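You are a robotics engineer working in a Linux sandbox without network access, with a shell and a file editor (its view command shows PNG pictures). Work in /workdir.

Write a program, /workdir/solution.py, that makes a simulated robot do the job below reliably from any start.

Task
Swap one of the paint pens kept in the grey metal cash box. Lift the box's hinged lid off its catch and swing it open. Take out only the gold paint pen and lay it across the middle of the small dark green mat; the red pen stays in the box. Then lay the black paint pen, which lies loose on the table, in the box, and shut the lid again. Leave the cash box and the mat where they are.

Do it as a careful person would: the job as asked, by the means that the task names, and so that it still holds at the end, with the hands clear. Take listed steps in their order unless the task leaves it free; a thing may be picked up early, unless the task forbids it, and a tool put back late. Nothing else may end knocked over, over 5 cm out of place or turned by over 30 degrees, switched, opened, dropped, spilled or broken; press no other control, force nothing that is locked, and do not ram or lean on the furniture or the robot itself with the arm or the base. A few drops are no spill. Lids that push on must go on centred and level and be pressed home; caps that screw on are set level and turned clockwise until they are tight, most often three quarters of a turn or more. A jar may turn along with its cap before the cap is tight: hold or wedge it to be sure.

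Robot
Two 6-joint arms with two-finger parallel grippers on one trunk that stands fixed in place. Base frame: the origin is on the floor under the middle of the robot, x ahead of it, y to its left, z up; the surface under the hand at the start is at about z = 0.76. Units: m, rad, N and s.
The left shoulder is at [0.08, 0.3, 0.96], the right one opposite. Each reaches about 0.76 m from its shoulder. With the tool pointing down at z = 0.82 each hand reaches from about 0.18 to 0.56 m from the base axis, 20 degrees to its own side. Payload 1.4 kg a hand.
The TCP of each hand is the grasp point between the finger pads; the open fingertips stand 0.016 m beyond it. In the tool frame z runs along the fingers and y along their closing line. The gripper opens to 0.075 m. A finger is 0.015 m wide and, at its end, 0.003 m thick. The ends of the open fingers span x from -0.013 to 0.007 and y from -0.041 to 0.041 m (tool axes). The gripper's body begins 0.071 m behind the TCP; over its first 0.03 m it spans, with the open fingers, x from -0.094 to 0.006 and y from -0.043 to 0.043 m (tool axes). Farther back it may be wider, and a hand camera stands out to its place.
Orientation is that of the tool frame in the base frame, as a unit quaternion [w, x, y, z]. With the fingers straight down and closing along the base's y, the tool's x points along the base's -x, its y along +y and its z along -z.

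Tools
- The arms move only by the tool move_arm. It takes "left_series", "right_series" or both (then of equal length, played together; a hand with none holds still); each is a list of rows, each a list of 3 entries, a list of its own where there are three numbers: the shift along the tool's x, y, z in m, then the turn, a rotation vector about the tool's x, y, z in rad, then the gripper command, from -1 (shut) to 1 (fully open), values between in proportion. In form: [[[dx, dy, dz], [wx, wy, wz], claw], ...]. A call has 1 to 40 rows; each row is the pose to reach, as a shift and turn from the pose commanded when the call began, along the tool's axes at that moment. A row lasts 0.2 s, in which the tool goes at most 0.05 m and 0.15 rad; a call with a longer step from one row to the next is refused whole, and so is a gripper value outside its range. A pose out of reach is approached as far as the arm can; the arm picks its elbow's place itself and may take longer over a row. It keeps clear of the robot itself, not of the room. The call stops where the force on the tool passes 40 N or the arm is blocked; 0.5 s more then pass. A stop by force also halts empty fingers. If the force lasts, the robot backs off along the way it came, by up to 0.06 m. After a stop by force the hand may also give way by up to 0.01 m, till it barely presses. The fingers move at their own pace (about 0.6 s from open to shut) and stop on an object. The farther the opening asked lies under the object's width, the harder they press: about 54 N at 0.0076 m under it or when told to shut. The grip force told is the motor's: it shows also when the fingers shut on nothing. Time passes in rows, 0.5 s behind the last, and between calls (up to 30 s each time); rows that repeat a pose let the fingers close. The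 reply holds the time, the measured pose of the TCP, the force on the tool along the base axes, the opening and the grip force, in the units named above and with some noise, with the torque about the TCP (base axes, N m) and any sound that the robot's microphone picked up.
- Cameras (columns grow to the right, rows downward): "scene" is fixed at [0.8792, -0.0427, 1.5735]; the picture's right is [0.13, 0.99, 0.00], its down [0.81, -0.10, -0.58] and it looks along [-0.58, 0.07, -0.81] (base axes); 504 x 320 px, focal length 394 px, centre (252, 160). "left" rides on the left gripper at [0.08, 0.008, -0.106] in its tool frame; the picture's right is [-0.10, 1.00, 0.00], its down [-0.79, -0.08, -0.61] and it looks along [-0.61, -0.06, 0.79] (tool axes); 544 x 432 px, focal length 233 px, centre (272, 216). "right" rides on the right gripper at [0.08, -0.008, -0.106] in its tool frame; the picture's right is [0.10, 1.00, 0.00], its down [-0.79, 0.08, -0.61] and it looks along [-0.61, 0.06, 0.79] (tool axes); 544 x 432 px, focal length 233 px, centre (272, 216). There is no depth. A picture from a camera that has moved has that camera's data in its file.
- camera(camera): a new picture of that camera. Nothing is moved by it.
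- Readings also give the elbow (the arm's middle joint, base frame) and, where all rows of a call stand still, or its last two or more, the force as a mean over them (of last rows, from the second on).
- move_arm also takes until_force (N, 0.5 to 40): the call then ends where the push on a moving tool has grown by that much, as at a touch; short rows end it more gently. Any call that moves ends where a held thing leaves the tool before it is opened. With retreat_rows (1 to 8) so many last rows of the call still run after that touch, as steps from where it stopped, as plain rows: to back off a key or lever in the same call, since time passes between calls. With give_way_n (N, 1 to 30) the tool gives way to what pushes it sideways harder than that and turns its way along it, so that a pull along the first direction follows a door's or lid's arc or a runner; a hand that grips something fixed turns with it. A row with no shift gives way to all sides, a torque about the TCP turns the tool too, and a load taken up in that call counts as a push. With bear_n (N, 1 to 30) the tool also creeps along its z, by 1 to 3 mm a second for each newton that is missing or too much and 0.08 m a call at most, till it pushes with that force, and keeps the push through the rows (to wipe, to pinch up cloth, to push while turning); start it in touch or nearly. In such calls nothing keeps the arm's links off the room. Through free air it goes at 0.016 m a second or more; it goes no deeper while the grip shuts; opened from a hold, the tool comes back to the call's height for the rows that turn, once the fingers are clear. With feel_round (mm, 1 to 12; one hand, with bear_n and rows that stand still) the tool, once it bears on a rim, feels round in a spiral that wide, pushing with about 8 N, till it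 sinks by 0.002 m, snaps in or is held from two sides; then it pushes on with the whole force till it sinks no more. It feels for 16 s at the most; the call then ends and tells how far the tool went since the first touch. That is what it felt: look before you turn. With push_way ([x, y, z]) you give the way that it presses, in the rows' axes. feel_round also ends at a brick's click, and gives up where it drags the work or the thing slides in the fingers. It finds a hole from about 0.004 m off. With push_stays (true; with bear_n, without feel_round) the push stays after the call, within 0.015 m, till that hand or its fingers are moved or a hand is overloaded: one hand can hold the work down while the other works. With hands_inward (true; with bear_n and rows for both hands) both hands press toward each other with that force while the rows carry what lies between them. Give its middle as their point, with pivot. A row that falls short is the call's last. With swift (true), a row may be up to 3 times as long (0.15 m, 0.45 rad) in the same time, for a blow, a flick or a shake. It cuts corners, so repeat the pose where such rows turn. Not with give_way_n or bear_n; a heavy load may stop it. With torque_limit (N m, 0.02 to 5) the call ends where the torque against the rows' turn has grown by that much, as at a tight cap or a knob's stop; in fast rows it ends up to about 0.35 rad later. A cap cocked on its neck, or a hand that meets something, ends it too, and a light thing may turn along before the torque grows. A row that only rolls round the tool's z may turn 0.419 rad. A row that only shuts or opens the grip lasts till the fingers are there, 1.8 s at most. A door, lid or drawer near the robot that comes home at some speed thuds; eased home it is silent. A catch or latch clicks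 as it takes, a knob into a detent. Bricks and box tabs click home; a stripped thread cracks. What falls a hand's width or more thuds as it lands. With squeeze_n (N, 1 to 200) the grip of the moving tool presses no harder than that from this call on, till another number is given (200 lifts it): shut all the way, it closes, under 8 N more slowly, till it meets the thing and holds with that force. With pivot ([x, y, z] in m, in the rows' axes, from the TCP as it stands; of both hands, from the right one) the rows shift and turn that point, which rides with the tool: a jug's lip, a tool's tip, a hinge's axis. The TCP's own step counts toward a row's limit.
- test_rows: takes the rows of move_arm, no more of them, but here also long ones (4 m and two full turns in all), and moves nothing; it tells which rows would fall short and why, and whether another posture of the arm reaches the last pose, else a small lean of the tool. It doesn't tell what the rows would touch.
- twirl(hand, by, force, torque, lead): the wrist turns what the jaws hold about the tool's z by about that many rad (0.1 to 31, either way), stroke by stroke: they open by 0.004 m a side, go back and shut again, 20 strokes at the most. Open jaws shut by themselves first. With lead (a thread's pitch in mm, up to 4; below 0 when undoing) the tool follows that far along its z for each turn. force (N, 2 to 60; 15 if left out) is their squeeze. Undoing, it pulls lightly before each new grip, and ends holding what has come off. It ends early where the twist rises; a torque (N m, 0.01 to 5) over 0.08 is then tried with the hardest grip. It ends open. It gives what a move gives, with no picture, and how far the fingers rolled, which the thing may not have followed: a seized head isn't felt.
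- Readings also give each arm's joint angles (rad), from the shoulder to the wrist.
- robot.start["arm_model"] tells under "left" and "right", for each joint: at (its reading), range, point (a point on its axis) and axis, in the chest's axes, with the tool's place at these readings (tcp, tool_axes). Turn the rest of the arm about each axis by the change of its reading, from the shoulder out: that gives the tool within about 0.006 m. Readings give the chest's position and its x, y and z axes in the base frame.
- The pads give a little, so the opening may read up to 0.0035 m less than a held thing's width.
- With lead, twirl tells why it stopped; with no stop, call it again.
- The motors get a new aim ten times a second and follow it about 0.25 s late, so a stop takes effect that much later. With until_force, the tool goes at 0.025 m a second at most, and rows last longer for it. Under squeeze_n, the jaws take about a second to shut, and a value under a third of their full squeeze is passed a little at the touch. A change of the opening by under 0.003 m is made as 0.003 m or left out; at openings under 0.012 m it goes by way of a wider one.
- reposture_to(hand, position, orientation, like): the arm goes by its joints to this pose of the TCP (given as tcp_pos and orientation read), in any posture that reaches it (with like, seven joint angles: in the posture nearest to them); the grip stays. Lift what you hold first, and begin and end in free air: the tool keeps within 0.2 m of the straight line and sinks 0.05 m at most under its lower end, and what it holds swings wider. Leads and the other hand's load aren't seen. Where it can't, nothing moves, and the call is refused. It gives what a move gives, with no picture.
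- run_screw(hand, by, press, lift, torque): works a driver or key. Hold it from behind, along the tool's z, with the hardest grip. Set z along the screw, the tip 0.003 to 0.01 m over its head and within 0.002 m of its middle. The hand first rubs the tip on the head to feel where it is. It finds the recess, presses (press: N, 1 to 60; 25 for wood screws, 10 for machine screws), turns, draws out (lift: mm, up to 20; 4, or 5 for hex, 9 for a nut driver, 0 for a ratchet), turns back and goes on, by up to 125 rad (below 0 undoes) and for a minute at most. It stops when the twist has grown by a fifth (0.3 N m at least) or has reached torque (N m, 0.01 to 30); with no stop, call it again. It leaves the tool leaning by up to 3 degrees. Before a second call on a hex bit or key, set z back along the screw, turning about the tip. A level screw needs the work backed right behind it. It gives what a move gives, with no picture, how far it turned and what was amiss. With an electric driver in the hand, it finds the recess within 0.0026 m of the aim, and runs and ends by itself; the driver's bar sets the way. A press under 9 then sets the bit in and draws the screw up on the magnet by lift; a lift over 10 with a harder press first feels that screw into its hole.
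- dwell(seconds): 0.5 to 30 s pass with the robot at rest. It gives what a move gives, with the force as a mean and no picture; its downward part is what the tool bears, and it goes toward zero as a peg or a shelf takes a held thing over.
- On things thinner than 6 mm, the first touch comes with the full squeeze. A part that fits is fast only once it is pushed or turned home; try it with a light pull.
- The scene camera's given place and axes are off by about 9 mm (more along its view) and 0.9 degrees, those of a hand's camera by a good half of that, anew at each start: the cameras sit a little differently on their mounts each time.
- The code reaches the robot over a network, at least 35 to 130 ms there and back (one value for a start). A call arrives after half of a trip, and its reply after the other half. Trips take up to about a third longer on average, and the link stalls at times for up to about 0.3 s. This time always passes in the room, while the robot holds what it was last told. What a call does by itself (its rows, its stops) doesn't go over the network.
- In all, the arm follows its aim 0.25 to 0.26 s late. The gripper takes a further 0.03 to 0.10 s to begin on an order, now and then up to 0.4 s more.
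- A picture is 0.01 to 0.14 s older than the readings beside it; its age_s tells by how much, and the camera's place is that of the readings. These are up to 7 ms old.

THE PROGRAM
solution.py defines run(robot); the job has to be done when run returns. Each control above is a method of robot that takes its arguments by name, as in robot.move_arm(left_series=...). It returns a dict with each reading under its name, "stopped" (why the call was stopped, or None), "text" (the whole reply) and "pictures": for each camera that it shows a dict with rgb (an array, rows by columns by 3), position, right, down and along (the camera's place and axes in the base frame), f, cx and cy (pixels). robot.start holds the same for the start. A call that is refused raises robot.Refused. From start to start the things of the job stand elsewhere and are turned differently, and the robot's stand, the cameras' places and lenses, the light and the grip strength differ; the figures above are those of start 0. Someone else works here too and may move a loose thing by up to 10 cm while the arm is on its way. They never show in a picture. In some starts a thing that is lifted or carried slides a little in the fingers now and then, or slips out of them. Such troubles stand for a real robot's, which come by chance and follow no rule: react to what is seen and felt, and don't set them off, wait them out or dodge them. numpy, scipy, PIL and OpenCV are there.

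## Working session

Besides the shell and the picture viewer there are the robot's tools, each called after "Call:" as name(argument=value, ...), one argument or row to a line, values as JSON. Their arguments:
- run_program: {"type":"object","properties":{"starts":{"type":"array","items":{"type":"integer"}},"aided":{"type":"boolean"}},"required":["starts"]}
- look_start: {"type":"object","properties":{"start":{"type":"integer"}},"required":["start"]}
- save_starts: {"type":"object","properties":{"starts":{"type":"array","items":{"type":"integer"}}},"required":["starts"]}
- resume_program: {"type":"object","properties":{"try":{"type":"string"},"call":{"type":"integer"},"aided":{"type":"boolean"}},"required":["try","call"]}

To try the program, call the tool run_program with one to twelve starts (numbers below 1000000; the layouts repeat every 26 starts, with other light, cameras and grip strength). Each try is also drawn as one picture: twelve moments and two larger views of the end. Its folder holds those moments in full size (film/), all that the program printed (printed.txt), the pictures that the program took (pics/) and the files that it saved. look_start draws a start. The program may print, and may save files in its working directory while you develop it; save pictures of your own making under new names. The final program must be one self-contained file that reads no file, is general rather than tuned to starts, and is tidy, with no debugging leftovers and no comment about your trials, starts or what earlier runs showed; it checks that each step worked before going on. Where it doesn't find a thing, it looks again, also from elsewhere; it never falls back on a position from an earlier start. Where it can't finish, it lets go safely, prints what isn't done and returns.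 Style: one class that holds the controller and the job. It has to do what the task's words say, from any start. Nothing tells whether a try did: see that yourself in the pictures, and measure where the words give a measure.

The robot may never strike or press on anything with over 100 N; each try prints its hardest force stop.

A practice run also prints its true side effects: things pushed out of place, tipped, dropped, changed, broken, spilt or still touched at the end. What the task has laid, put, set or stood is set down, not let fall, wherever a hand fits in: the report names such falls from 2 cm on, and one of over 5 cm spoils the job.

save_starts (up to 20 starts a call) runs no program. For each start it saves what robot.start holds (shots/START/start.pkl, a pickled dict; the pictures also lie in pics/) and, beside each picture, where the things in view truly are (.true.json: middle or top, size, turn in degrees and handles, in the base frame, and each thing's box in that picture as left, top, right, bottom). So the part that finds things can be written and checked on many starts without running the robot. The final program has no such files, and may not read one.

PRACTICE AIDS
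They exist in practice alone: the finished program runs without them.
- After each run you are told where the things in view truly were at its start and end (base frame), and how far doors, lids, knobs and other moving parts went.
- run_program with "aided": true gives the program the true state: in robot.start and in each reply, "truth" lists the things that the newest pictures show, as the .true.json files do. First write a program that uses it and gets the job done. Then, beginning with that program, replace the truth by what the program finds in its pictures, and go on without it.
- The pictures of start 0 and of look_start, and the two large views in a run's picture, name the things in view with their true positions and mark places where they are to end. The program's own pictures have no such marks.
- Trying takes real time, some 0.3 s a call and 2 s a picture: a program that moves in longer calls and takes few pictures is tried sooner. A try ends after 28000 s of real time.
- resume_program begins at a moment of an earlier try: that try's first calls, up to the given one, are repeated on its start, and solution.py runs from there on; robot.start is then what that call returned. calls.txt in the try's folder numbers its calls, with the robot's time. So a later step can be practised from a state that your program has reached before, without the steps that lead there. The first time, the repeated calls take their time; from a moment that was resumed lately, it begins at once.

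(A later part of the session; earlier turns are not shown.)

```bash
cd /workdir; cat > tab.py <<'E'
import json
for s in range(40):
    t=json.load(open(f'shots/{s}/pics/000_scene.true.json'))['things']
    print('--',s)
    for x in t:
        n=x['name']
        if 'cash' in n or 'pen' in n or 'mat' in n:
            print('  ',n,{k:v for k,v in x.items() if k not in('name','box','moves','now','shut_open')})
E
python3 tab.py | sed 's/centre/c/; s/foot_top_z/z/' | head -230
```

```text
-- 0
   cash box lid {'c': [0.52, 0.098, 0.836], 'handles': [[0.52, 0.013, 0.82]], 'axis': [-1.0, 0.0, 0.0], 'pivot': [0.52, 0.186, 0.814]}
   small craft mat {'c': [0.524, -0.116, 0.761], 'size': [0.08, 0.05, 0.003], 'yaw': 78.0, 'tilt': 0, 'z': [0.76, 0.763]}
   paint pen {'c': [0.386, -0.08, 0.766], 'size': [0.011, 0.011, 0.128], 'yaw': -90.0, 'tilt': 90, 'z': [0.76, 0.772]}
   paint pen cap {'c': [0.333, -0.081, 0.766], 'size': [0.014, 0.013, 0.043], 'yaw': -90.0, 'tilt': 90, 'z': [0.76, 0.773]}
   cash box {'c': [0.52, 0.1, 0.786], 'size': [0.25, 0.168, 0.053], 'yaw': 0.0, 'tilt': 0, 'z': [0.76, 0.813]}
   paint pen {'c': [0.536, 0.1, 0.77], 'size': [0.011, 0.011, 0.128], 'yaw': -90.0, 'tilt': 90, 'z': [0.764, 0.776]}
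-- 1
   cash box lid {'c': [0.52, 0.048, 0.836], 'handles': [[0.52, -0.037, 0.82]], 'axis': [-1.0, 0.0, 0.0], 'pivot': [0.52, 0.136, 0.814]}
   paint pen {'c': [0.486, 0.033, 0.77], 'size': [0.011, 0.011, 0.128], 'yaw': -90.0, 'tilt': 90, 'z': [0.764, 0.776]}
   small craft mat {'c': [0.491, -0.358, 0.761], 'size': [0.08, 0.05, 0.003], 'yaw': -77.0, 'tilt': 0, 'z': [0.76, 0.763]}
   paint pen {'c': [0.386, -0.13, 0.766], 'size': [0.011, 0.011, 0.128], 'yaw': -90.0, 'tilt': 90, 'z': [0.76, 0.772]}
   paint pen cap {'c': [0.333, -0.131, 0.766], 'size': [0.014, 0.013, 0.043], 'yaw': -90.0, 'tilt': 90, 'z': [0.76, 0.773]}
   cash box {'c': [0.52, 0.05, 0.786], 'size': [0.25, 0.168, 0.053], 'yaw': 0.0, 'tilt': 0, 'z': [0.76, 0.813]}
-- 2
   cash box lid {'c': [0.52, 0.098, 0.836], 'handles': [[0.52, 0.013, 0.82]], 'axis': [-1.0, 0.0, 0.0], 'pivot': [0.52, 0.186, 0.814]}
   small craft mat {'c': [0.541, -0.217, 0.761], 'size': [0.08, 0.05, 0.003], 'yaw': -78.0, 'tilt': 0, 'z': [0.76, 0.763]}
   paint pen {'c': [0.386, -0.08, 0.766], 'size': [0.011, 0.011, 0.128], 'yaw': -90.0, 'tilt': 90, 'z': [0.76, 0.772]}
   paint pen cap {'c': [0.333, -0.081, 0.766], 'size': [0.014, 0.013, 0.043], 'yaw': -90.0, 'tilt': 90, 'z': [0.76, 0.773]}
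   cash box {'c': [0.52, 0.1, 0.786], 'size': [0.25, 0.168, 0.053], 'yaw': 0.0, 'tilt': 0, 'z': [0.76, 0.813]}
-- 3
   cash box lid {'c': [0.47, 0.098, 0.836], 'handles': [[0.47, 0.013, 0.82]], 'axis': [-1.0, 0.0, 0.0], 'pivot': [0.47, 0.186, 0.814]}
   small craft mat {'c': [0.392, -0.227, 0.761], 'size': [0.08, 0.05, 0.003], 'yaw': 138.0, 'tilt': 0, 'z': [0.76, 0.763]}
   paint pen {'c': [0.336, -0.08, 0.766], 'size': [0.011, 0.011, 0.128], 'yaw': -90.0, 'tilt': 90, 'z': [0.76, 0.772]}
   cash box {'c': [0.47, 0.1, 0.786], 'size': [0.25, 0.168, 0.053], 'yaw': 0.0, 'tilt': 0, 'z': [0.76, 0.813]}
   paint pen cap {'c': [0.283, -0.081, 0.766], 'size': [0.014, 0.013, 0.043], 'yaw': -90.0, 'tilt': 90, 'z': [0.76, 0.773]}
-- 4
   cash box lid {'c': [0.47, 0.098, 0.836], 'handles': [[0.47, 0.013, 0.82]], 'axis': [-1.0, 0.0, 0.0], 'pivot': [0.47, 0.186, 0.814]}
   small craft mat {'c': [0.405, -0.153, 0.761], 'size': [0.08, 0.05, 0.003], 'yaw': -41.0, 'tilt': 0, 'z': [0.76, 0.763]}
   paint pen {'c': [0.336, -0.08, 0.766], 'size': [0.011, 0.011, 0.128], 'yaw': -90.0, 'tilt': 90, 'z': [0.76, 0.772]}
   cash box {'c': [0.47, 0.1, 0.786], 'size': [0.25, 0.168, 0.053], 'yaw': 0.0, 'tilt': 0, 'z': [0.76, 0.813]}
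   paint pen cap {'c': [0.283, -0.081, 0.766], 'size': [0.014, 0.013, 0.043], 'yaw': -90.0, 'tilt': 90, 'z': [0.76, 0.773]}
-- 5
   cash box lid {'c': [0.52, 0.098, 0.836], 'handles': [[0.52, 0.013, 0.82]], 'axis': [-1.0, 0.0, 0.0], 'pivot': [0.52, 0.186, 0.814]}
   small craft mat {'c': [0.488, -0.258, 0.761], 'size': [0.08, 0.05, 0.003], 'yaw': 159.0, 'tilt': 0, 'z': [0.76, 0.763]}
   paint pen {'c': [0.386, -0.08, 0.766], 'size': [0.011, 0.011, 0.128], 'yaw': -90.0, 'tilt': 90, 'z': [0.76, 0.772]}
   paint pen cap {'c': [0.333, -0.081, 0.766], 'size': [0.014, 0.013, 0.043], 'yaw': -90.0, 'tilt': 90, 'z': [0.76, 0.773]}
   cash box {'c': [0.52, 0.1, 0.786], 'size': [0.25, 0.168, 0.053], 'yaw': 0.0, 'tilt': 0, 'z': [0.76, 0.813]}
-- 6
   cash box lid {'c': [0.52, 0.098, 0.836], 'handles': [[0.52, 0.013, 0.82]], 'axis': [-1.0, 0.0, 0.0], 'pivot': [0.52, 0.186, 0.814]}
   small craft mat {'c': [0.502, -0.219, 0.761], 'size': [0.08, 0.05, 0.003], 'yaw': -148.0, 'tilt': 0, 'z': [0.76, 0.763]}
   paint pen {'c': [0.386, -0.08, 0.766], 'size': [0.011, 0.011, 0.128], 'yaw': -90.0, 'tilt': 90, 'z': [0.76, 0.772]}
   paint pen cap {'c': [0.333, -0.081, 0.766], 'size': [0.014, 0.013, 0.043], 'yaw': -90.0, 'tilt': 90, 'z': [0.76, 0.773]}
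   cash box {'c': [0.52, 0.1, 0.786], 'size': [0.25, 0.168, 0.053], 'yaw': 0.0, 'tilt': 0, 'z': [0.76, 0.813]}
-- 7
   cash box lid {'c': [0.52, 0.098, 0.836], 'handles': [[0.52, 0.013, 0.82]], 'axis': [-1.0, 0.0, 0.0], 'pivot': [0.52, 0.186, 0.814]}
   small craft mat {'c': [0.529, -0.119, 0.761], 'size': [0.08, 0.05, 0.003], 'yaw': -67.0, 'tilt': 0, 'z': [0.76, 0.763]}
   paint pen {'c': [0.386, -0.08, 0.766], 'size': [0.011, 0.011, 0.128], 'yaw': -90.0, 'tilt': 90, 'z': [0.76, 0.772]}
   cash box {'c': [0.52, 0.1, 0.786], 'size': [0.25, 0.168, 0.053], 'yaw': 0.0, 'tilt': 0, 'z': [0.76, 0.813]}
   paint pen cap {'c': [0.333, -0.081, 0.766], 'size': [0.014, 0.013, 0.043], 'yaw': -90.0, 'tilt': 90, 'z': [0.76, 0.773]}
-- 8
   cash box lid {'c': [0.47, 0.098, 0.836], 'handles': [[0.47, 0.013, 0.82]], 'axis': [-1.0, 0.0, 0.0], 'pivot': [0.47, 0.186, 0.814]}
   small craft mat {'c': [0.474, -0.069, 0.761], 'size': [0.08, 0.05, 0.003], 'yaw': -46.0, 'tilt': 0, 'z': [0.76, 0.763]}
   paint pen {'c': [0.336, -0.08, 0.766], 'size': [0.011, 0.011, 0.128], 'yaw': -90.0, 'tilt': 90, 'z': [0.76, 0.772]}
   cash box {'c': [0.47, 0.1, 0.786], 'size': [0.25, 0.168, 0.053], 'yaw': 0.0, 'tilt': 0, 'z': [0.76, 0.813]}
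   paint pen cap {'c': [0.283, -0.081, 0.766], 'size': [0.014, 0.013, 0.043], 'yaw': -90.0, 'tilt': 90, 'z': [0.76, 0.773]}
-- 9
   cash box lid {'c': [0.47, 0.048, 0.836], 'handles': [[0.47, -0.037, 0.82]], 'axis': [-1.0, 0.0, 0.0], 'pivot': [0.47, 0.136, 0.814]}
   small craft mat {'c': [0.437, -0.3, 0.761], 'size': [0.08, 0.05, 0.003], 'yaw': -70.0, 'tilt': 0, 'z': [0.76, 0.763]}
   paint pen {'c': [0.336, -0.13, 0.766], 'size': [0.011, 0.011, 0.128], 'yaw': -90.0, 'tilt': 90, 'z': [0.76, 0.772]}
   paint pen cap {'c': [0.283, -0.131, 0.766], 'size': [0.014, 0.013, 0.043], 'yaw': -90.0, 'tilt': 90, 'z': [0.76, 0.773]}
   cash box {'c': [0.47, 0.05, 0.786], 'size': [0.25, 0.168, 0.053], 'yaw': 0.0, 'tilt': 0, 'z': [0.76, 0.813]}
-- 10
   cash box lid {'c': [0.47, 0.048, 0.836], 'handles': [[0.47, -0.037, 0.82]], 'axis': [-1.0, 0.0, 0.0], 'pivot': [0.47, 0.136, 0.814]}
   small craft mat {'c': [0.414, -0.207, 0.761], 'size': [0.08, 0.05, 0.003], 'yaw': -32.0, 'tilt': 0, 'z': [0.76, 0.763]}
   paint pen {'c': [0.336, -0.13, 0.766], 'size': [0.011, 0.011, 0.128], 'yaw': -90.0, 'tilt': 90, 'z': [0.76, 0.772]}
   paint pen cap {'c': [0.283, -0.131, 0.766], 'size': [0.014, 0.013, 0.043], 'yaw': -90.0, 'tilt': 90, 'z': [0.76, 0.773]}
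   cash box {'c': [0.47, 0.05, 0.786], 'size': [0.25, 0.168, 0.053], 'yaw': 0.0, 'tilt': 0, 'z': [0.76, 0.813]}
-- 11
   cash box lid {'c': [0.47, 0.098, 0.836], 'handles': [[0.47, 0.013, 0.82]], 'axis': [-1.0, 0.0, 0.0], 'pivot': [0.47, 0.186, 0.814]}
   small craft mat {'c': [0.465, -0.062, 0.761], 'size': [0.08, 0.05, 0.003], 'yaw': 30.0, 'tilt': 0, 'z': [0.76, 0.763]}
   paint pen {'c': [0.336, -0.08, 0.766], 'size': [0.011, 0.011, 0.128], 'yaw': -90.0, 'tilt': 90, 'z': [0.76, 0.772]}
   cash box {'c': [0.47, 0.1, 0.786], 'size': [0.25, 0.168, 0.053], 'yaw': 0.0, 'tilt': 0, 'z': [0.76, 0.813]}
   paint pen cap {'c': [0.283, -0.081, 0.766], 'size': [0.014, 0.013, 0.043], 'yaw': -90.0, 'tilt': 90, 'z': [0.76, 0.773]}
-- 12
   cash box lid {'c': [0.52, 0.098, 0.836], 'handles': [[0.52, 0.013, 0.82]], 'axis': [-1.0, 0.0, 0.0], 'pivot': [0.52, 0.186, 0.814]}
   small craft mat {'c': [0.52, -0.315, 0.761], 'size': [0.08, 0.05, 0.003], 'yaw': -142.0, 'tilt': 0, 'z': [0.76, 0.763]}
   paint pen {'c': [0.386, -0.08, 0.766], 'size': [0.011, 0.011, 0.128], 'yaw': -90.0, 'tilt': 90, 'z': [0.76, 0.772]}
   paint pen cap {'c': [0.333, -0.081, 0.766], 'size': [0.014, 0.013, 0.043], 'yaw': -90.0, 'tilt': 90, 'z': [0.76, 0.773]}
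   cash box {'c': [0.52, 0.1, 0.786], 'size': [0.25, 0.168, 0.053], 'yaw': 0.0, 'tilt': 0, 'z': [0.76, 0.813]}
-- 13
   cash box lid {'c': [0.47, 0.048, 0.836], 'handles': [[0.47, -0.037, 0.82]], 'axis': [-1.0, 0.0, 0.0], 'pivot': [0.47, 0.136, 0.814]}
   small craft mat {'c': [0.467, -0.333, 0.761], 'size': [0.08, 0.05, 0.003], 'yaw': -62.0, 'tilt': 0, 'z': [0.76, 0.763]}
   paint pen {'c': [0.336, -0.13, 0.766], 'size': [0.011, 0.011, 0.128], 'yaw': -90.0, 'tilt': 90, 'z': [0.76, 0.772]}
   paint pen cap {'c': [0.283, -0.131, 0.766], 'size': [0.014, 0.013, 0.043], 'yaw': -90.0, 'tilt': 90, 'z': [0.76, 0.773]}
   cash box {'c': [0.47, 0.05, 0.786], 'size': [0.25, 0.168, 0.053], 'yaw': 0.0, 'tilt': 0, 'z': [0.76, 0.813]}
-- 14
   cash box lid {'c': [0.47, 0.098, 0.836], 'handles': [[0.47, 0.013, 0.82]], 'axis': [-1.0, 0.0, 0.0], 'pivot': [0.47, 0.186, 0.814]}
   small craft mat {'c': [0.484, -0.205, 0.761], 'size': [0.08, 0.05, 0.003], 'yaw': 11.0, 'tilt': 0, 'z': [0.76, 0.763]}
   paint pen {'c': [0.336, -0.08, 0.766], 'size': [0.011, 0.011, 0.128], 'yaw': -90.0, 'tilt': 90, 'z': [0.76, 0.772]}
   cash box {'c': [0.47, 0.1, 0.786], 'size': [0.25, 0.168, 0.053], 'yaw': 0.0, 'tilt': 0, 'z': [0.76, 0.813]}
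   paint pen {'c': [0.486, 0.1, 0.77], 'size': [0.011, 0.011, 0.128], 'yaw': -90.0, 'tilt': 90, 'z': [0.764, 0.776]}
   paint pen cap {'c': [0.283, -0.081, 0.766], 'size': [0.014, 0.013, 0.043], 'yaw': -90.0, 'tilt': 90, 'z': [0.76, 0.773]}
-- 15
   cash box lid {'c': [0.47, 0.148, 0.836], 'handles': [[0.47, 0.063, 0.82]], 'axis': [-1.0, 0.0, 0.0], 'pivot': [0.47, 0.236, 0.814]}
   small craft mat {'c': [0.411, -0.136, 0.761], 'size': [0.08, 0.05, 0.003], 'yaw': 83.0, 'tilt': 0, 'z': [0.76, 0.763]}
   paint pen {'c': [0.336, -0.03, 0.766], 'size': [0.011, 0.011, 0.128], 'yaw': -90.0, 'tilt': 90, 'z': [0.76, 0.772]}
   cash box {'c': [0.47, 0.15, 0.786], 'size': [0.25, 0.168, 0.053], 'yaw': 0.0, 'tilt': 0, 'z': [0.76, 0.813]}
   paint pen cap {'c': [0.283, -0.031, 0.766], 'size': [0.014, 0.013, 0.043], 'yaw': -90.0, 'tilt': 90, 'z': [0.76, 0.773]}
-- 16
   cash box lid {'c': [0.47, 0.098, 0.836], 'handles': [[0.47, 0.013, 0.82]], 'axis': [-1.0, 0.0, 0.0], 'pivot': [0.47, 0.186, 0.814]}
   small craft mat {'c': [0.363, -0.216, 0.761], 'size': [0.08, 0.05, 0.003], 'yaw': 165.0, 'tilt': 0, 'z': [0.76, 0.763]}
   paint pen {'c': [0.336, -0.08, 0.766], 'size': [0.011, 0.011, 0.128], 'yaw': -90.0, 'tilt': 90, 'z': [0.76, 0.772]}
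   cash box {'c': [0.47, 0.1, 0.786], 'size': [0.25, 0.168, 0.053], 'yaw': 0.0, 'tilt': 0, 'z': [0.76, 0.813]}
   paint pen cap {'c': [0.283, -0.081, 0.766], 'size': [0.014, 0.013, 0.043], 'yaw': -90.0, 'tilt': 90, 'z': [0.76, 0.773]}
-- 17
   cash box lid {'c': [0.52, 0.098, 0.836], 'handles': [[0.52, 0.013, 0.82]], 'axis': [-1.0, 0.0, 0.0], 'pivot': [0.52, 0.186, 0.814]}
   small craft mat {'c': [0.437, -0.218, 0.761], 'size': [0.08, 0.05, 0.003], 'yaw': 64.0, 'tilt': 0, 'z': [0.76, 0.763]}
   paint pen {'c': [0.386, -0.08, 0.766], 'size': [0.011, 0.011, 0.128], 'yaw': -90.0, 'tilt': 90, 'z': [0.76, 0.772]}
   cash box {'c': [0.52, 0.1, 0.786], 'size': [0.25, 0.168, 0.053], 'yaw': 0.0, 'tilt': 0, 'z': [0.76, 0.813]}
   paint pen cap {'c': [0.333, -0.081, 0.766], 'size': [0.014, 0.013, 0.043], 'yaw': -90.0, 'tilt': 90, 'z': [0.76, 0.773]}
   paint pen {'c': [0.536, 0.1, 0.77], 'size': [0.011, 0.011, 0.128], 'yaw': -90.0, 'tilt': 90, 'z': [0.764, 0.776]}
-- 18
   cash box lid {'c': [0.52, 0.148, 0.836], 'handles': [[0.52, 0.063, 0.82]], 'axis': [-1.0, 0.0, 0.0], 'pivot': [0.52, 0.236, 0.814]}
   small craft mat {'c': [0.393, -0.121, 0.761], 'size': [0.08, 0.05, 0.003], 'yaw': -96.0, 'tilt': 0, 'z': [0.76, 0.763]}
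   paint pen {'c': [0.386, -0.03, 0.766], 'size': [0.011, 0.011, 0.128], 'yaw': -90.0, 'tilt': 90, 'z': [0.76, 0.772]}
   cash box {'c': [0.52, 0.15, 0.786], 'size': [0.25, 0.168, 0.053], 'yaw': 0.0, 'tilt': 0, 'z': [0.76, 0.813]}
   paint pen cap {'c': [0.333, -0.031, 0.766], 'size': [0.014, 0.013, 0.043], 'yaw': -90.0, 'tilt': 90, 'z': [0.76, 0.773]}
-- 19
   cash box lid {'c': [0.52, 0.048, 0.836], 'handles': [[0.52, -0.037, 0.82]], 'axis': [-1.0, 0.0, 0.0], 'pivot': [0.52, 0.136, 0.814]}
   paint pen {'c': [0.486, 0.033, 0.77], 'size': [0.011, 0.011, 0.128], 'yaw': -90.0, 'tilt': 90, 'z': [0.764, 0.776]}
   small craft mat {'c': [0.526, -0.148, 0.761], 'size': [0.08, 0.05, 0.003], 'yaw': -37.0, 'tilt': 0, 'z': [0.76, 0.763]}
   paint pen {'c': [0.386, -0.13, 0.766], 'size': [0.011, 0.011, 0.128], 'yaw': -90.0, 'tilt': 90, 'z': [0.76, 0.772]}
   paint pen cap {'c': [0.333, -0.131, 0.766], 'size': [0.014, 0.013, 0.043], 'yaw': -90.0, 'tilt': 90, 'z': [0.76, 0.773]}
   cash box {'c': [0.52, 0.05, 0.786], 'size': [0.25, 0.168, 0.053], 'yaw': 0.0, 'tilt': 0, 'z': [0.76, 0.813]}
-- 20
   cash box lid {'c': [0.47, 0.148, 0.836], 'handles': [[0.47, 0.063, 0.82]], 'axis': [-1.0, 0.0, 0.0], 'pivot': [0.47, 0.236, 0.814]}
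   small craft mat {'c': [0.457, -0.002, 0.761], 'size': [0.08, 0.05, 0.003], 'yaw': -88.0, 'tilt': 0, 'z': [0.76, 0.763]}
   paint pen {'c': [0.336, -0.03, 0.766], 'size': [0.011, 0.011, 0.128], 'yaw': -90.0, 'tilt': 90, 'z': [0.76, 0.772]}
   cash box {'c': [0.47, 0.15, 0.786], 'size': [0.25, 0.168, 0.053], 'yaw': 0.0, 'tilt': 0, 'z': [0.76, 0.813]}
   paint pen cap {'c': [0.283, -0.031, 0.766], 'size': [0.014, 0.013, 0.043], 'yaw': -90.0, 'tilt': 90, 'z': [0.76, 0.773]}
-- 21
   cash box lid {'c': [0.47, 0.048, 0.836], 'handles': [[0.47, -0.037, 0.82]], 'axis': [-1.0, 0.0, 0.0], 'pivot': [0.47, 0.136, 0.814]}
   paint pen {'c': [0.436, 0.033, 0.77], 'size': [0.011, 0.011, 0.128], 'yaw': -90.0, 'tilt': 90, 'z': [0.764, 0.776]}
   small craft mat {'c': [0.469, -0.181, 0.761], 'size': [0.08, 0.05, 0.003], 'yaw': -27.0, 'tilt': 0, 'z': [0.76, 0.763]}
   paint pen {'c': [0.336, -0.13, 0.766], 'size': [0.011, 0.011, 0.128], 'yaw': -90.0, 'tilt': 90, 'z': [0.76, 0.772]}
   paint pen cap {'c': [0.283, -0.131, 0.766], 'size': [0.014, 0.013, 0.043], 'yaw': -90.0, 'tilt': 90, 'z': [0.76, 0.773]}
   cash box {'c': [0.47, 0.05, 0.786], 'size': [0.25, 0.168, 0.053], 'yaw': 0.0, 'tilt': 0, 'z': [0.76, 0.813]}
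-- 22
   cash box lid {'c': [0.52, 0.048, 0.836], 'handles': [[0.52, -0.037, 0.82]], 'axis': [-1.0, 0.0, 0.0], 'pivot': [0.52, 0.136, 0.814]}
   paint pen {'c': [0.486, 0.033, 0.77], 'size': [0.011, 0.011, 0.128], 'yaw': -90.0, 'tilt': 90, 'z': [0.764, 0.776]}
   small craft mat {'c': [0.434, -0.24, 0.761], 'size': [0.08, 0.05, 0.003], 'yaw': -35.0, 'tilt': 0, 'z': [0.76, 0.763]}
   paint pen {'c': [0.386, -0.13, 0.766], 'size': [0.011, 0.011, 0.128], 'yaw': -90.0, 'tilt': 90, 'z': [0.76, 0.772]}
   paint pen cap {'c': [0.333, -0.131, 0.766], 'size': [0.014, 0.013, 0.043], 'yaw': -90.0, 'tilt': 90, 'z': [0.76, 0.773]}
   cash box {'c': [0.52, 0.05, 0.786], 'size': [0.25, 0.168, 0.053], 'yaw': 0.0, 'tilt': 0, 'z': [0.76, 0.813]}
-- 23
   cash box lid {'c': [0.47, 0.148, 0.836], 'handles': [[0.47, 0.063, 0.82]], 'axis': [-1.0, 0.0, 0.0], 'pivot': [0.47, 0.236, 0.814]}
   small craft mat {'c': [0.406, -0.133, 0.761], 'size': [0.08, 0.05, 0.003], 'yaw': -153.0, 'tilt': 0, 'z': [0.76, 0.763]}
   paint pen {'c': [0.336, -0.03, 0.766], 'size': [0.011, 0.011, 0.128], 'yaw': -90.0, 'tilt': 90, 'z': [0.76, 0.772]}
   cash box {'c': [0.47, 0.15, 0.786], 'size': [0.25, 0.168, 0.053], 'yaw': 0.0, 'tilt': 0, 'z': [0.76, 0.813]}
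   paint pen cap {'c': [0.283, -0.031, 0.766], 'size': [0.014, 0.013, 0.043], 'yaw': -90.0, 'tilt': 90, 'z': [0.76, 0.773]}
-- 24
   cash box lid {'c': [0.47, 0.148, 0.836], 'handles': [[0.47, 0.063, 0.82]], 'axis': [-1.0, 0.0, 0.0], 'pivot': [0.47, 0.236, 0.814]}
   small craft mat {'c': [0.416, -0.229, 0.761], 'size': [0.08, 0.05, 0.003], 'yaw': 122.0, 'tilt': 0, 'z': [0.76, 0.763]}
   paint pen {'c': [0.336, -0.03, 0.766], 'size': [0.011, 0.011, 0.128], 'yaw': -90.0, 'tilt': 90, 'z': [0.76, 0.772]}
   cash box {'c': [0.47, 0.15, 0.786], 'size': [0.25, 0.168, 0.053], 'yaw': 0.0, 'tilt': 0, 'z': [0.76, 0.813]}
   paint pen cap {'c': [0.283, -0.031, 0.766], 'size': [0.014, 0.013, 0.043], 'yaw': -90.0, 'tilt': 90, 'z': [0.76, 0.773]}
-- 25
   cash box lid {'c': [0.57, 0.048, 0.836], 'handles': [[0.57, -0.037, 0.82]], 'axis': [-1.0, 0.0, 0.0], 'pivot': [0.57, 0.136, 0.814]}
   paint pen {'c': [0.536, 0.033, 0.77], 'size': [0.011, 0.011, 0.128], 'yaw': -90.0, 'tilt': 90, 'z': [0.764, 0.776]}
   small craft mat {'c': [0.575, -0.329, 0.761], 'size': [0.08, 0.05, 0.003], 'yaw': 12.0, 'tilt': 0, 'z': [0.76, 0.763]}
   paint pen {'c': [0.436, -0.13, 0.766], 'size': [0.011, 0.011, 0.128], 'yaw': -90.0, 'tilt': 90, 'z': [0.76, 0.772]}
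   paint pen cap {'c': [0.383, -0.131, 0.766], 'size': [0.014, 0.013, 0.043], 'yaw': -90.0, 'tilt': 90, 'z': [0.76, 0.773]}
   paint pen cap {'c': [0.484, 0.032, 0.77], 'size': [0.014, 0.013, 0.043], 'yaw': -90.0, 'tilt': 90, 'z': [0.764, 0.777]}
   cash box {'c': [0.57, 0.05, 0.786], 'size': [0.25, 0.168, 0.053], 'yaw': 0.0, 'tilt': 0, 'z': [0.76, 0.813]}
-- 26
   cash box lid {'c': [0.52, 0.098, 0.836], 'handles': [[0.52, 0.013, 0.82]], 'axis': [-1.0, 0.0, 0.0], 'pivot': [0.52, 0.186, 0.814]}
   small craft mat {'c': [0.524, -0.116, 0.761], 'size': [0.08, 0.05, 0.003], 'yaw': 78.0, 'tilt': 0, 'z': [0.76, 0.763]}
   paint pen {'c': [0.386, -0.08, 0.766], 'size': [0.011, 0.011, 0.128], 'yaw': -90.0, 'tilt': 90, 'z': [0.76, 0.772]}
   paint pen cap {'c': [0.333, -0.081, 0.766], 'size': [0.014, 0.013, 0.043], 'yaw': -90.0, 'tilt': 90, 'z': [0.76, 0.773]}
   cash box {'c': [0.52, 0.1, 0.786], 'size': [0.25, 0.168, 0.053], 'yaw': 0.0, 'tilt': 0, 'z': [0.76, 0.813]}
   paint pen {'c': [0.536, 0.1, 0.77], 'size': [0.011, 0.011, 0.128], 'yaw': -90.0, 'tilt': 90, 'z': [0.764, 0.776]}
-- 27
   cash box lid {'c': [0.52, 0.048, 0.836], 'handles': [[0.52, -0.037, 0.82]], 'axis': [-1.0, 0.0, 0.0], 'pivot': [0.52, 0.136, 0.814]}
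   paint pen {'c': [0.486, 0.033, 0.77], 'size': [0.011, 0.011, 0.128], 'yaw': -90.0, 'tilt': 90, 'z': [0.764, 0.776]}
   small craft mat {'c': [0.491, -0.358, 0.761], 'size': [0.08, 0.05, 0.003], 'yaw': -77.0, 'tilt': 0, 'z': [0.76, 0.763]}
   paint pen {'c': [0.386, -0.13, 0.766], 'size': [0.011, 0.011, 0.128], 'yaw': -90.0, 'tilt': 90, 'z': [0.76, 0.772]}
   paint pen cap {'c': [0.333, -0.131, 0.766], 'size': [0.014, 0.013, 0.043], 'yaw': -90.0, 'tilt': 90, 'z': [0.76, 0.773]}
   cash box {'c': [0.52, 0.05, 0.786], 'size': [0.25, 0.168, 0.053], 'yaw': 0.0, 'tilt': 0, 'z': [0.76, 0.813]}
-- 28
   cash box lid {'c': [0.52, 0.098, 0.836], 'handles': [[0.52, 0.013, 0.82]], 'axis': [-1.0, 0.0, 0.0], 'pivot': [0.52, 0.186, 0.814]}
   small craft mat {'c': [0.541, -0.217, 0.761], 'size': [0.08, 0.05, 0.003], 'yaw': -78.0, 'tilt': 0, 'z': [0.76, 0.763]}
   paint pen {'c': [0.386, -0.08, 0.766], 'size': [0.011, 0.011, 0.128], 'yaw': -90.0, 'tilt': 90, 'z': [0.76, 0.772]}
   paint pen cap {'c': [0.333, -0.081, 0.766], 'size': [0.014, 0.013, 0.043], 'yaw': -90.0, 'tilt': 90, 'z': [0.76, 0.773]}
   cash box {'c': [0.52, 0.1, 0.786], 'size': [0.25, 0.168, 0.053], 'yaw': 0.0, 'tilt': 0, 'z': [0.76, 0.813]}
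-- 29
   cash box lid {'c': [0.47, 0.098, 0.836], 'handles': [[0.47, 0.013, 0.82]], 'axis': [-1.0, 0.0, 0.0], 'pivot': [0.47, 0.186, 0.814]}
   small craft mat {'c': [0.392, -0.227, 0.761], 'size': [0.08, 0.05, 0.003], 'yaw': 138.0, 'tilt': 0, 'z': [0.76, 0.763]}
   paint pen {'c': [0.336, -0.08, 0.766], 'size': [0.011, 0.011, 0.128], 'yaw': -90.0, 'tilt': 90, 'z': [0.76, 0.772]}
   cash box {'c': [0.47, 0.1, 0.786], 'size': [0.25, 0.168, 0.053], 'yaw': 0.0, 'tilt': 0, 'z': [0.76, 0.813]}
   paint pen cap {'c': [0.283, -0.081, 0.766], 'size': [0.014, 0.013, 0.043], 'yaw': -90.0, 'tilt': 90, 'z': [0.76, 0.773]}
-- 30
   cash box lid {'c': [0.47, 0.098, 0.836], 'handles': [[0.47, 0.013, 0.82]], 'axis': [-1.0, 0.0, 0.0], 'pivot': [0.47, 0.186, 0.814]}
   small craft mat {'c': [0.405, -0.153, 0.761], 'size': [0.08, 0.05, 0.003], 'yaw': -41.0, 'tilt': 0, 'z': [0.76, 0.763]}
   paint pen {'c': [0.336, -0.08, 0.766], 'size': [0.011, 0.011, 0.128], 'yaw': -90.0, 'tilt': 90, 'z': [0.76, 0.772]}
   cash box {'c': [0.47, 0.1, 0.786], 'size': [0.25, 0.168, 0.053], 'yaw': 0.0, 'tilt': 0, 'z': [0.76, 0.813]}
   paint pen cap {'c': [0.283, -0.081, 0.766], 'size': [0.014, 0.013, 0.043], 'yaw': -90.0, 'tilt': 90, 'z': [0.76, 0.773]}
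-- 31
   cash box lid {'c': [0.52, 0.098, 0.836], 'handles': [[0.52, 0.013, 0.82]], 'axis': [-1.0, 0.0, 0.0], 'pivot': [0.52, 0.186, 0.814]}
   small craft mat {'c': [0.488, -0.258, 0.761], 'size': [0.08, 0.05, 0.003], 'yaw': 159.0, 'tilt': 0, 'z': [0.76, 0.763]}
   paint pen {'c': [0.386, -0.08, 0.766], 'size': [0.011, 0.011, 0.128], 'yaw': -90.0, 'tilt': 90, 'z': [0.76, 0.772]}
   paint pen cap {'c': [0.333, -0.081, 0.766], 'size': [0.014, 0.013, 0.043], 'yaw': -90.0, 'tilt': 90, 'z': [0.76, 0.773]}
   cash box {'c': [0.52, 0.1, 0.786], 'size': [0.25, 0.168, 0.053], 'yaw': 0.0, 'tilt': 0, 'z': [0.76, 0.813]}
-- 32
   cash box lid {'c': [0.52, 0.098, 0.836], 'handles': [[0.52, 0.013, 0.82]], 'axis': [-1.0, 0.0, 0.0], 'pivot': [0.52, 0.186, 0.814]}
   small craft mat {'c': [0.502, -0.219, 0.761], 'size': [0.08, 0.05, 0.003], 'yaw': -148.0, 'tilt': 0, 'z': [0.76, 0.763]}
   paint pen {'c': [0.386, -0.08, 0.766], 'size': [0.011, 0.011, 0.128], 'yaw': -90.0, 'tilt': 90, 'z': [0.76, 0.772]}
   paint pen cap {'c': [0.333, -0.081, 0.766], 'size': [0.014, 0.013, 0.043], 'yaw': -90.0, 'tilt': 90, 'z': [0.76, 0.773]}
   cash box {'c': [0.52, 0.1, 0.786], 'size': [0.25, 0.168, 0.053], 'yaw': 0.0, 'tilt': 0, 'z': [0.76, 0.813]}
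-- 33
   cash box lid {'c': [0.52, 0.098, 0.836], 'handles': [[0.52, 0.013, 0.82]], 'axis': [-1.0, 0.0, 0.0], 'pivot': [0.52, 0.186, 0.814]}
   small craft mat {'c': [0.529, -0.119, 0.761], 'size': [0.08, 0.05, 0.003], 'yaw': -67.0, 'tilt': 0, 'z': [0.76, 0.763]}
   paint pen {'c': [0.386, -0.08, 0.766], 'size': [0.011, 0.011, 0.128], 'yaw': -90.0, 'tilt': 90, 'z': [0.76, 0.772]}
   paint pen cap {'c': [0.333, -0.081, 0.766], 'size': [0.014, 0.013, 0.043], 'yaw': -90.0, 'tilt': 90, 'z': [0.76, 0.773]}
   cash box {'c': [0.52, 0.1, 0.786], 'size': [0.25, 0.168, 0.053], 'yaw': 0.0, 'tilt': 0, 'z': [0.76, 0.813]}
-- 34
   cash box lid {'c': [0.47, 0.098, 0.836], 'handles': [[0.47, 0.013, 0.82]], 'axis': [-1.0, 0.0, 0.0], 'pivot': [0.47, 0.186, 0.814]}
   small craft mat {'c': [0.474, -0.069, 0.761], 'size': [0.08, 0.05, 0.003], 'yaw': -46.0, 'tilt': 0, 'z': [0.76, 0.763]}
   paint pen {'c': [0.336, -0.08, 0.766], 'size': [0.011, 0.011, 0.128], 'yaw': -90.0, 'tilt': 90, 'z': [0.76, 0.772]}
   cash box {'c': [0.47, 0.1, 0.786], 'size': [0.25, 0.168, 0.053], 'yaw': 0.0, 'tilt': 0, 'z': [0.76, 0.813]}
   paint pen cap {'c': [0.283, -0.081, 0.766], 'size': [0.014, 0.013, 0.043], 'yaw': -90.0, 'tilt': 90, 'z': [0.76, 0.773]}
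-- 35
   cash box lid {'c': [0.47, 0.048, 0.836], 'handles': [[0.47, -0.037, 0.82]], 'axis': [-1.0, 0.0, 0.0], 'pivot': [0.47, 0.136, 0.814]}
   small craft mat {'c': [0.437, -0.3, 0.761], 'size': [0.08, 0.05, 0.003], 'yaw': -70.0, 'tilt': 0, 'z': [0.76, 0.763]}
   paint pen {'c': [0.336, -0.13, 0.766], 'size': [0.011, 0.011, 0.128], 'yaw': -90.0, 'tilt': 90, 'z': [0.76, 0.772]}
   paint pen cap {'c': [0.283, -0.131, 0.766], 'size': [0.014, 0.013, 0.043], 'yaw': -90.0, 'tilt': 90, 'z': [0.76, 0.773]}
   cash box {'c': [0.47, 0.05, 0.786], 'size': [0.25, 0.168, 0.053], 'yaw': 0.0, 'tilt': 0, 'z': [0.76, 0.813]}
-- 36
   cash box lid {'c': [0.47, 0.048, 0.836], 'handles': [[0.47, -0.037, 0.82]], 'axis': [-1.0, 0.0, 0.0], 'pivot': [0.47, 0.136, 0.814]}
   small craft mat {'c': [0.414, -0.207, 0.761], 'size': [0.08, 0.05, 0.003], 'yaw': -32.0, 'tilt': 0, 'z': [0.76, 0.763]}
```

```bash
cd /workdir; cat > mont.py <<'E'
from PIL import Image, ImageDraw
import sys
for k,rng in enumerate([range(0,9),range(9,18),range(18,27)]):
    W=Image.new('RGB',(504*3,320*3))
    for i,s in enumerate(rng):
        im=Image.open(f'shots/{s}/pics/000_scene.png').convert('RGB')
        ImageDraw.Draw(im).text((4,4),str(s),fill='yellow')
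        W.paste(im,((i%3)*504,(i//3)*320))
    W.save(f'pics/m{k}.png')
E
python3 mont.py
```

```text
(no output)
```

View /workdir/pics/m0.png

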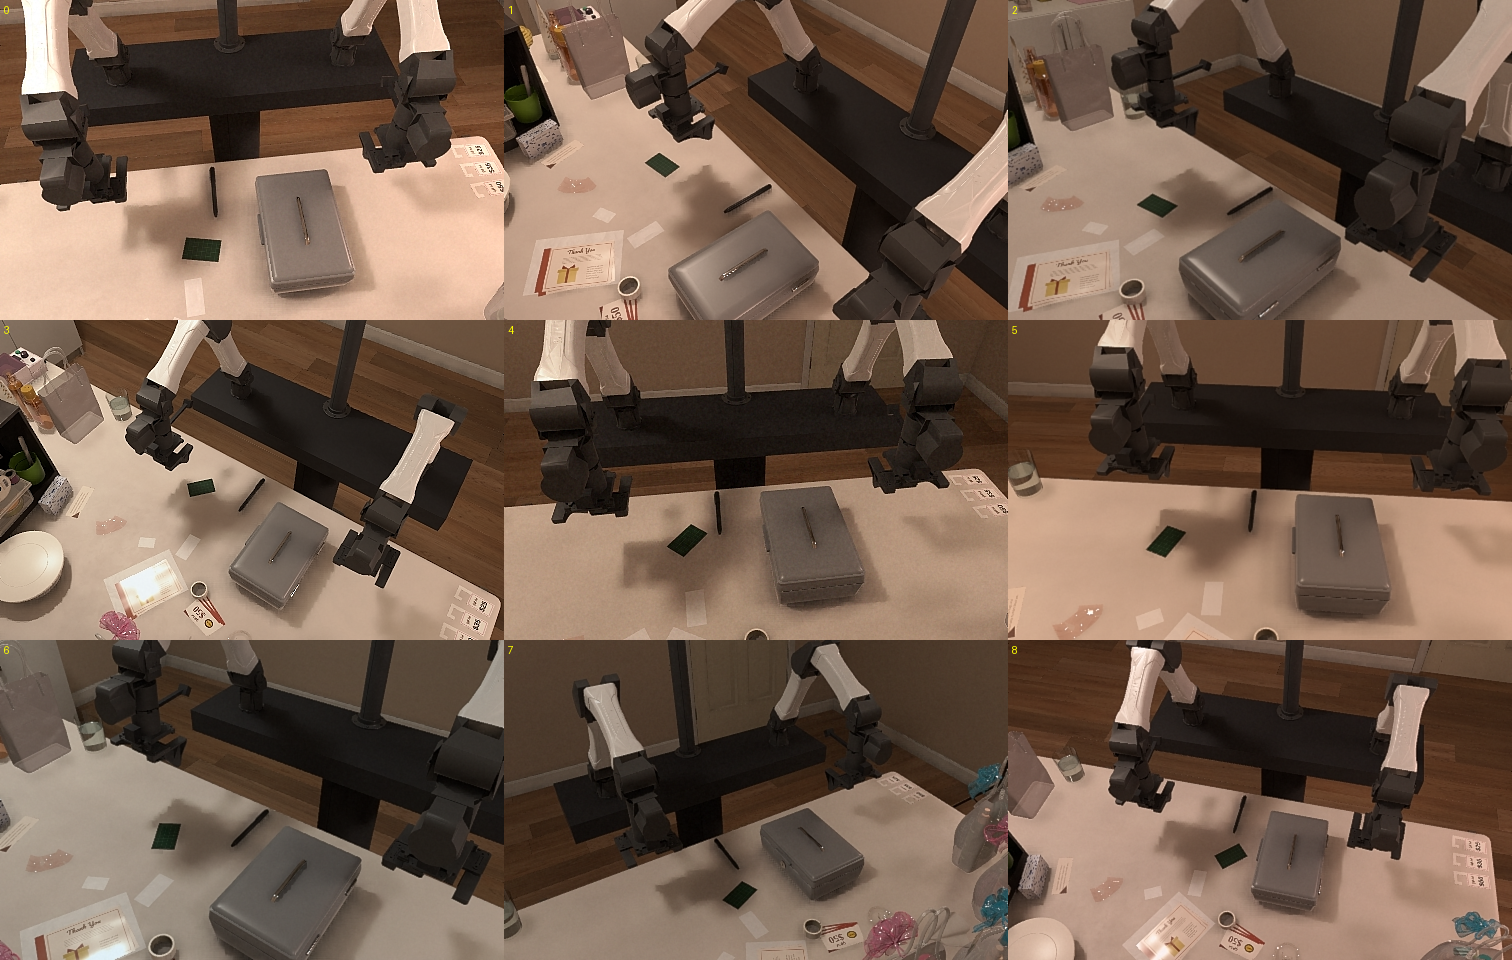

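View /workdir/pics/m1.png

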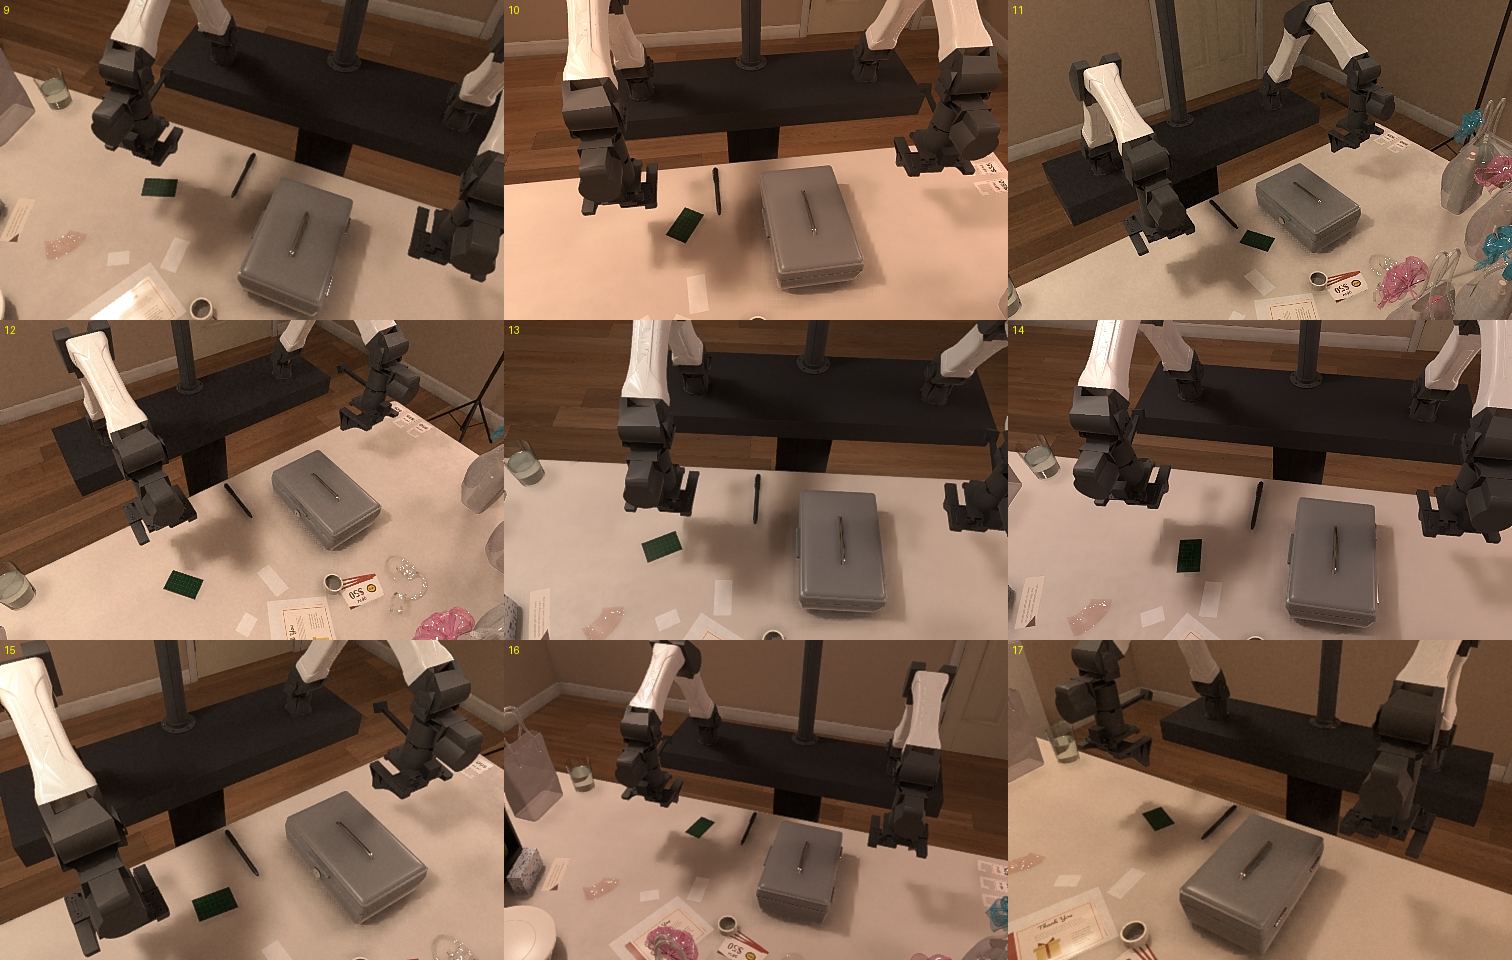

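View /workdir/pics/m2.png

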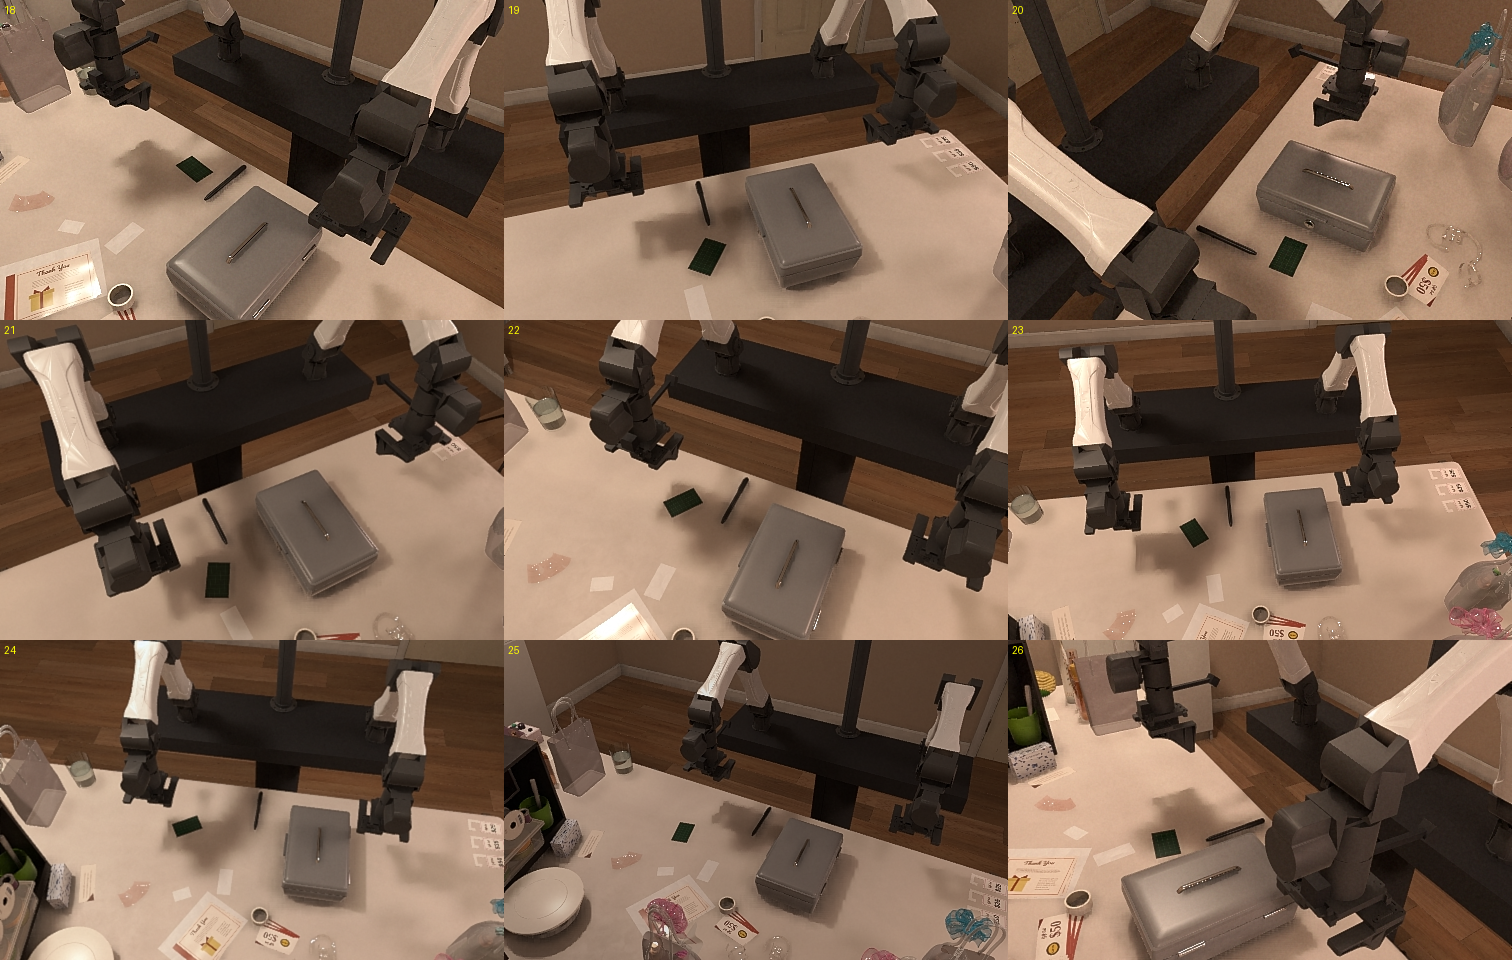

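```bash
cd /workdir; cat > z.py <<'E'
from PIL import Image
import json
W=Image.new('RGB',(1500,1000))
for i,s in enumerate([20,15,26,12,2,13]):
    im=Image.open(f'shots/{s}/pics/000_scene.png').convert('RGB')
    t=[x for x in json.load(open(f'shots/{s}/pics/000_scene.true.json'))['things'] if x['name']=='cash box'][0]
    b=t['box']; cx=(b[0]+b[2])//2; cy=(b[1]+b[3])//2-10
    r=max(b[2]-b[0],b[3]-b[1])//2+12
    W.paste(im.crop((cx-r,cy-r,cx+r,cy+r)).resize((500,500),Image.BICUBIC),((i%3)*500,(i//3)*500))
W.save('pics/z.png')
E
python3 z.py; cat runs/002_start1/pics/*.json | head -c 1500; ls runs runs/*
```

```text
{"position": [0.3176, 0.3096, 0.9913], "right": [0.0993, 0.9951, 0.0055], "down": [0.785, -0.0817, 0.6141], "along": [0.6114, -0.0567, -0.7892], "f": 232.9, "cx": 272.0, "cy": 216.0, "age_s": 0.034}{"position": [0.3193, -0.3093, 0.9892], "right": [-0.0948, 0.9955, -0.0072], "down": [0.784, 0.0791, 0.6156], "along": [0.6134, 0.0526, -0.788], "f": 232.9, "cx": 272.0, "cy": 216.0, "age_s": 0.023}{"position": [0.778, 0.4306, 1.5868], "right": [-0.7967, 0.6044, 0.0], "down": [0.4353, 0.5737, -0.6939], "along": [-0.4194, -0.5528, -0.7201], "f": 439.6, "cx": 252.0, "cy": 160.0, "age_s": 0.035}runs:
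002_start1

runs/002_start1:
pics
```

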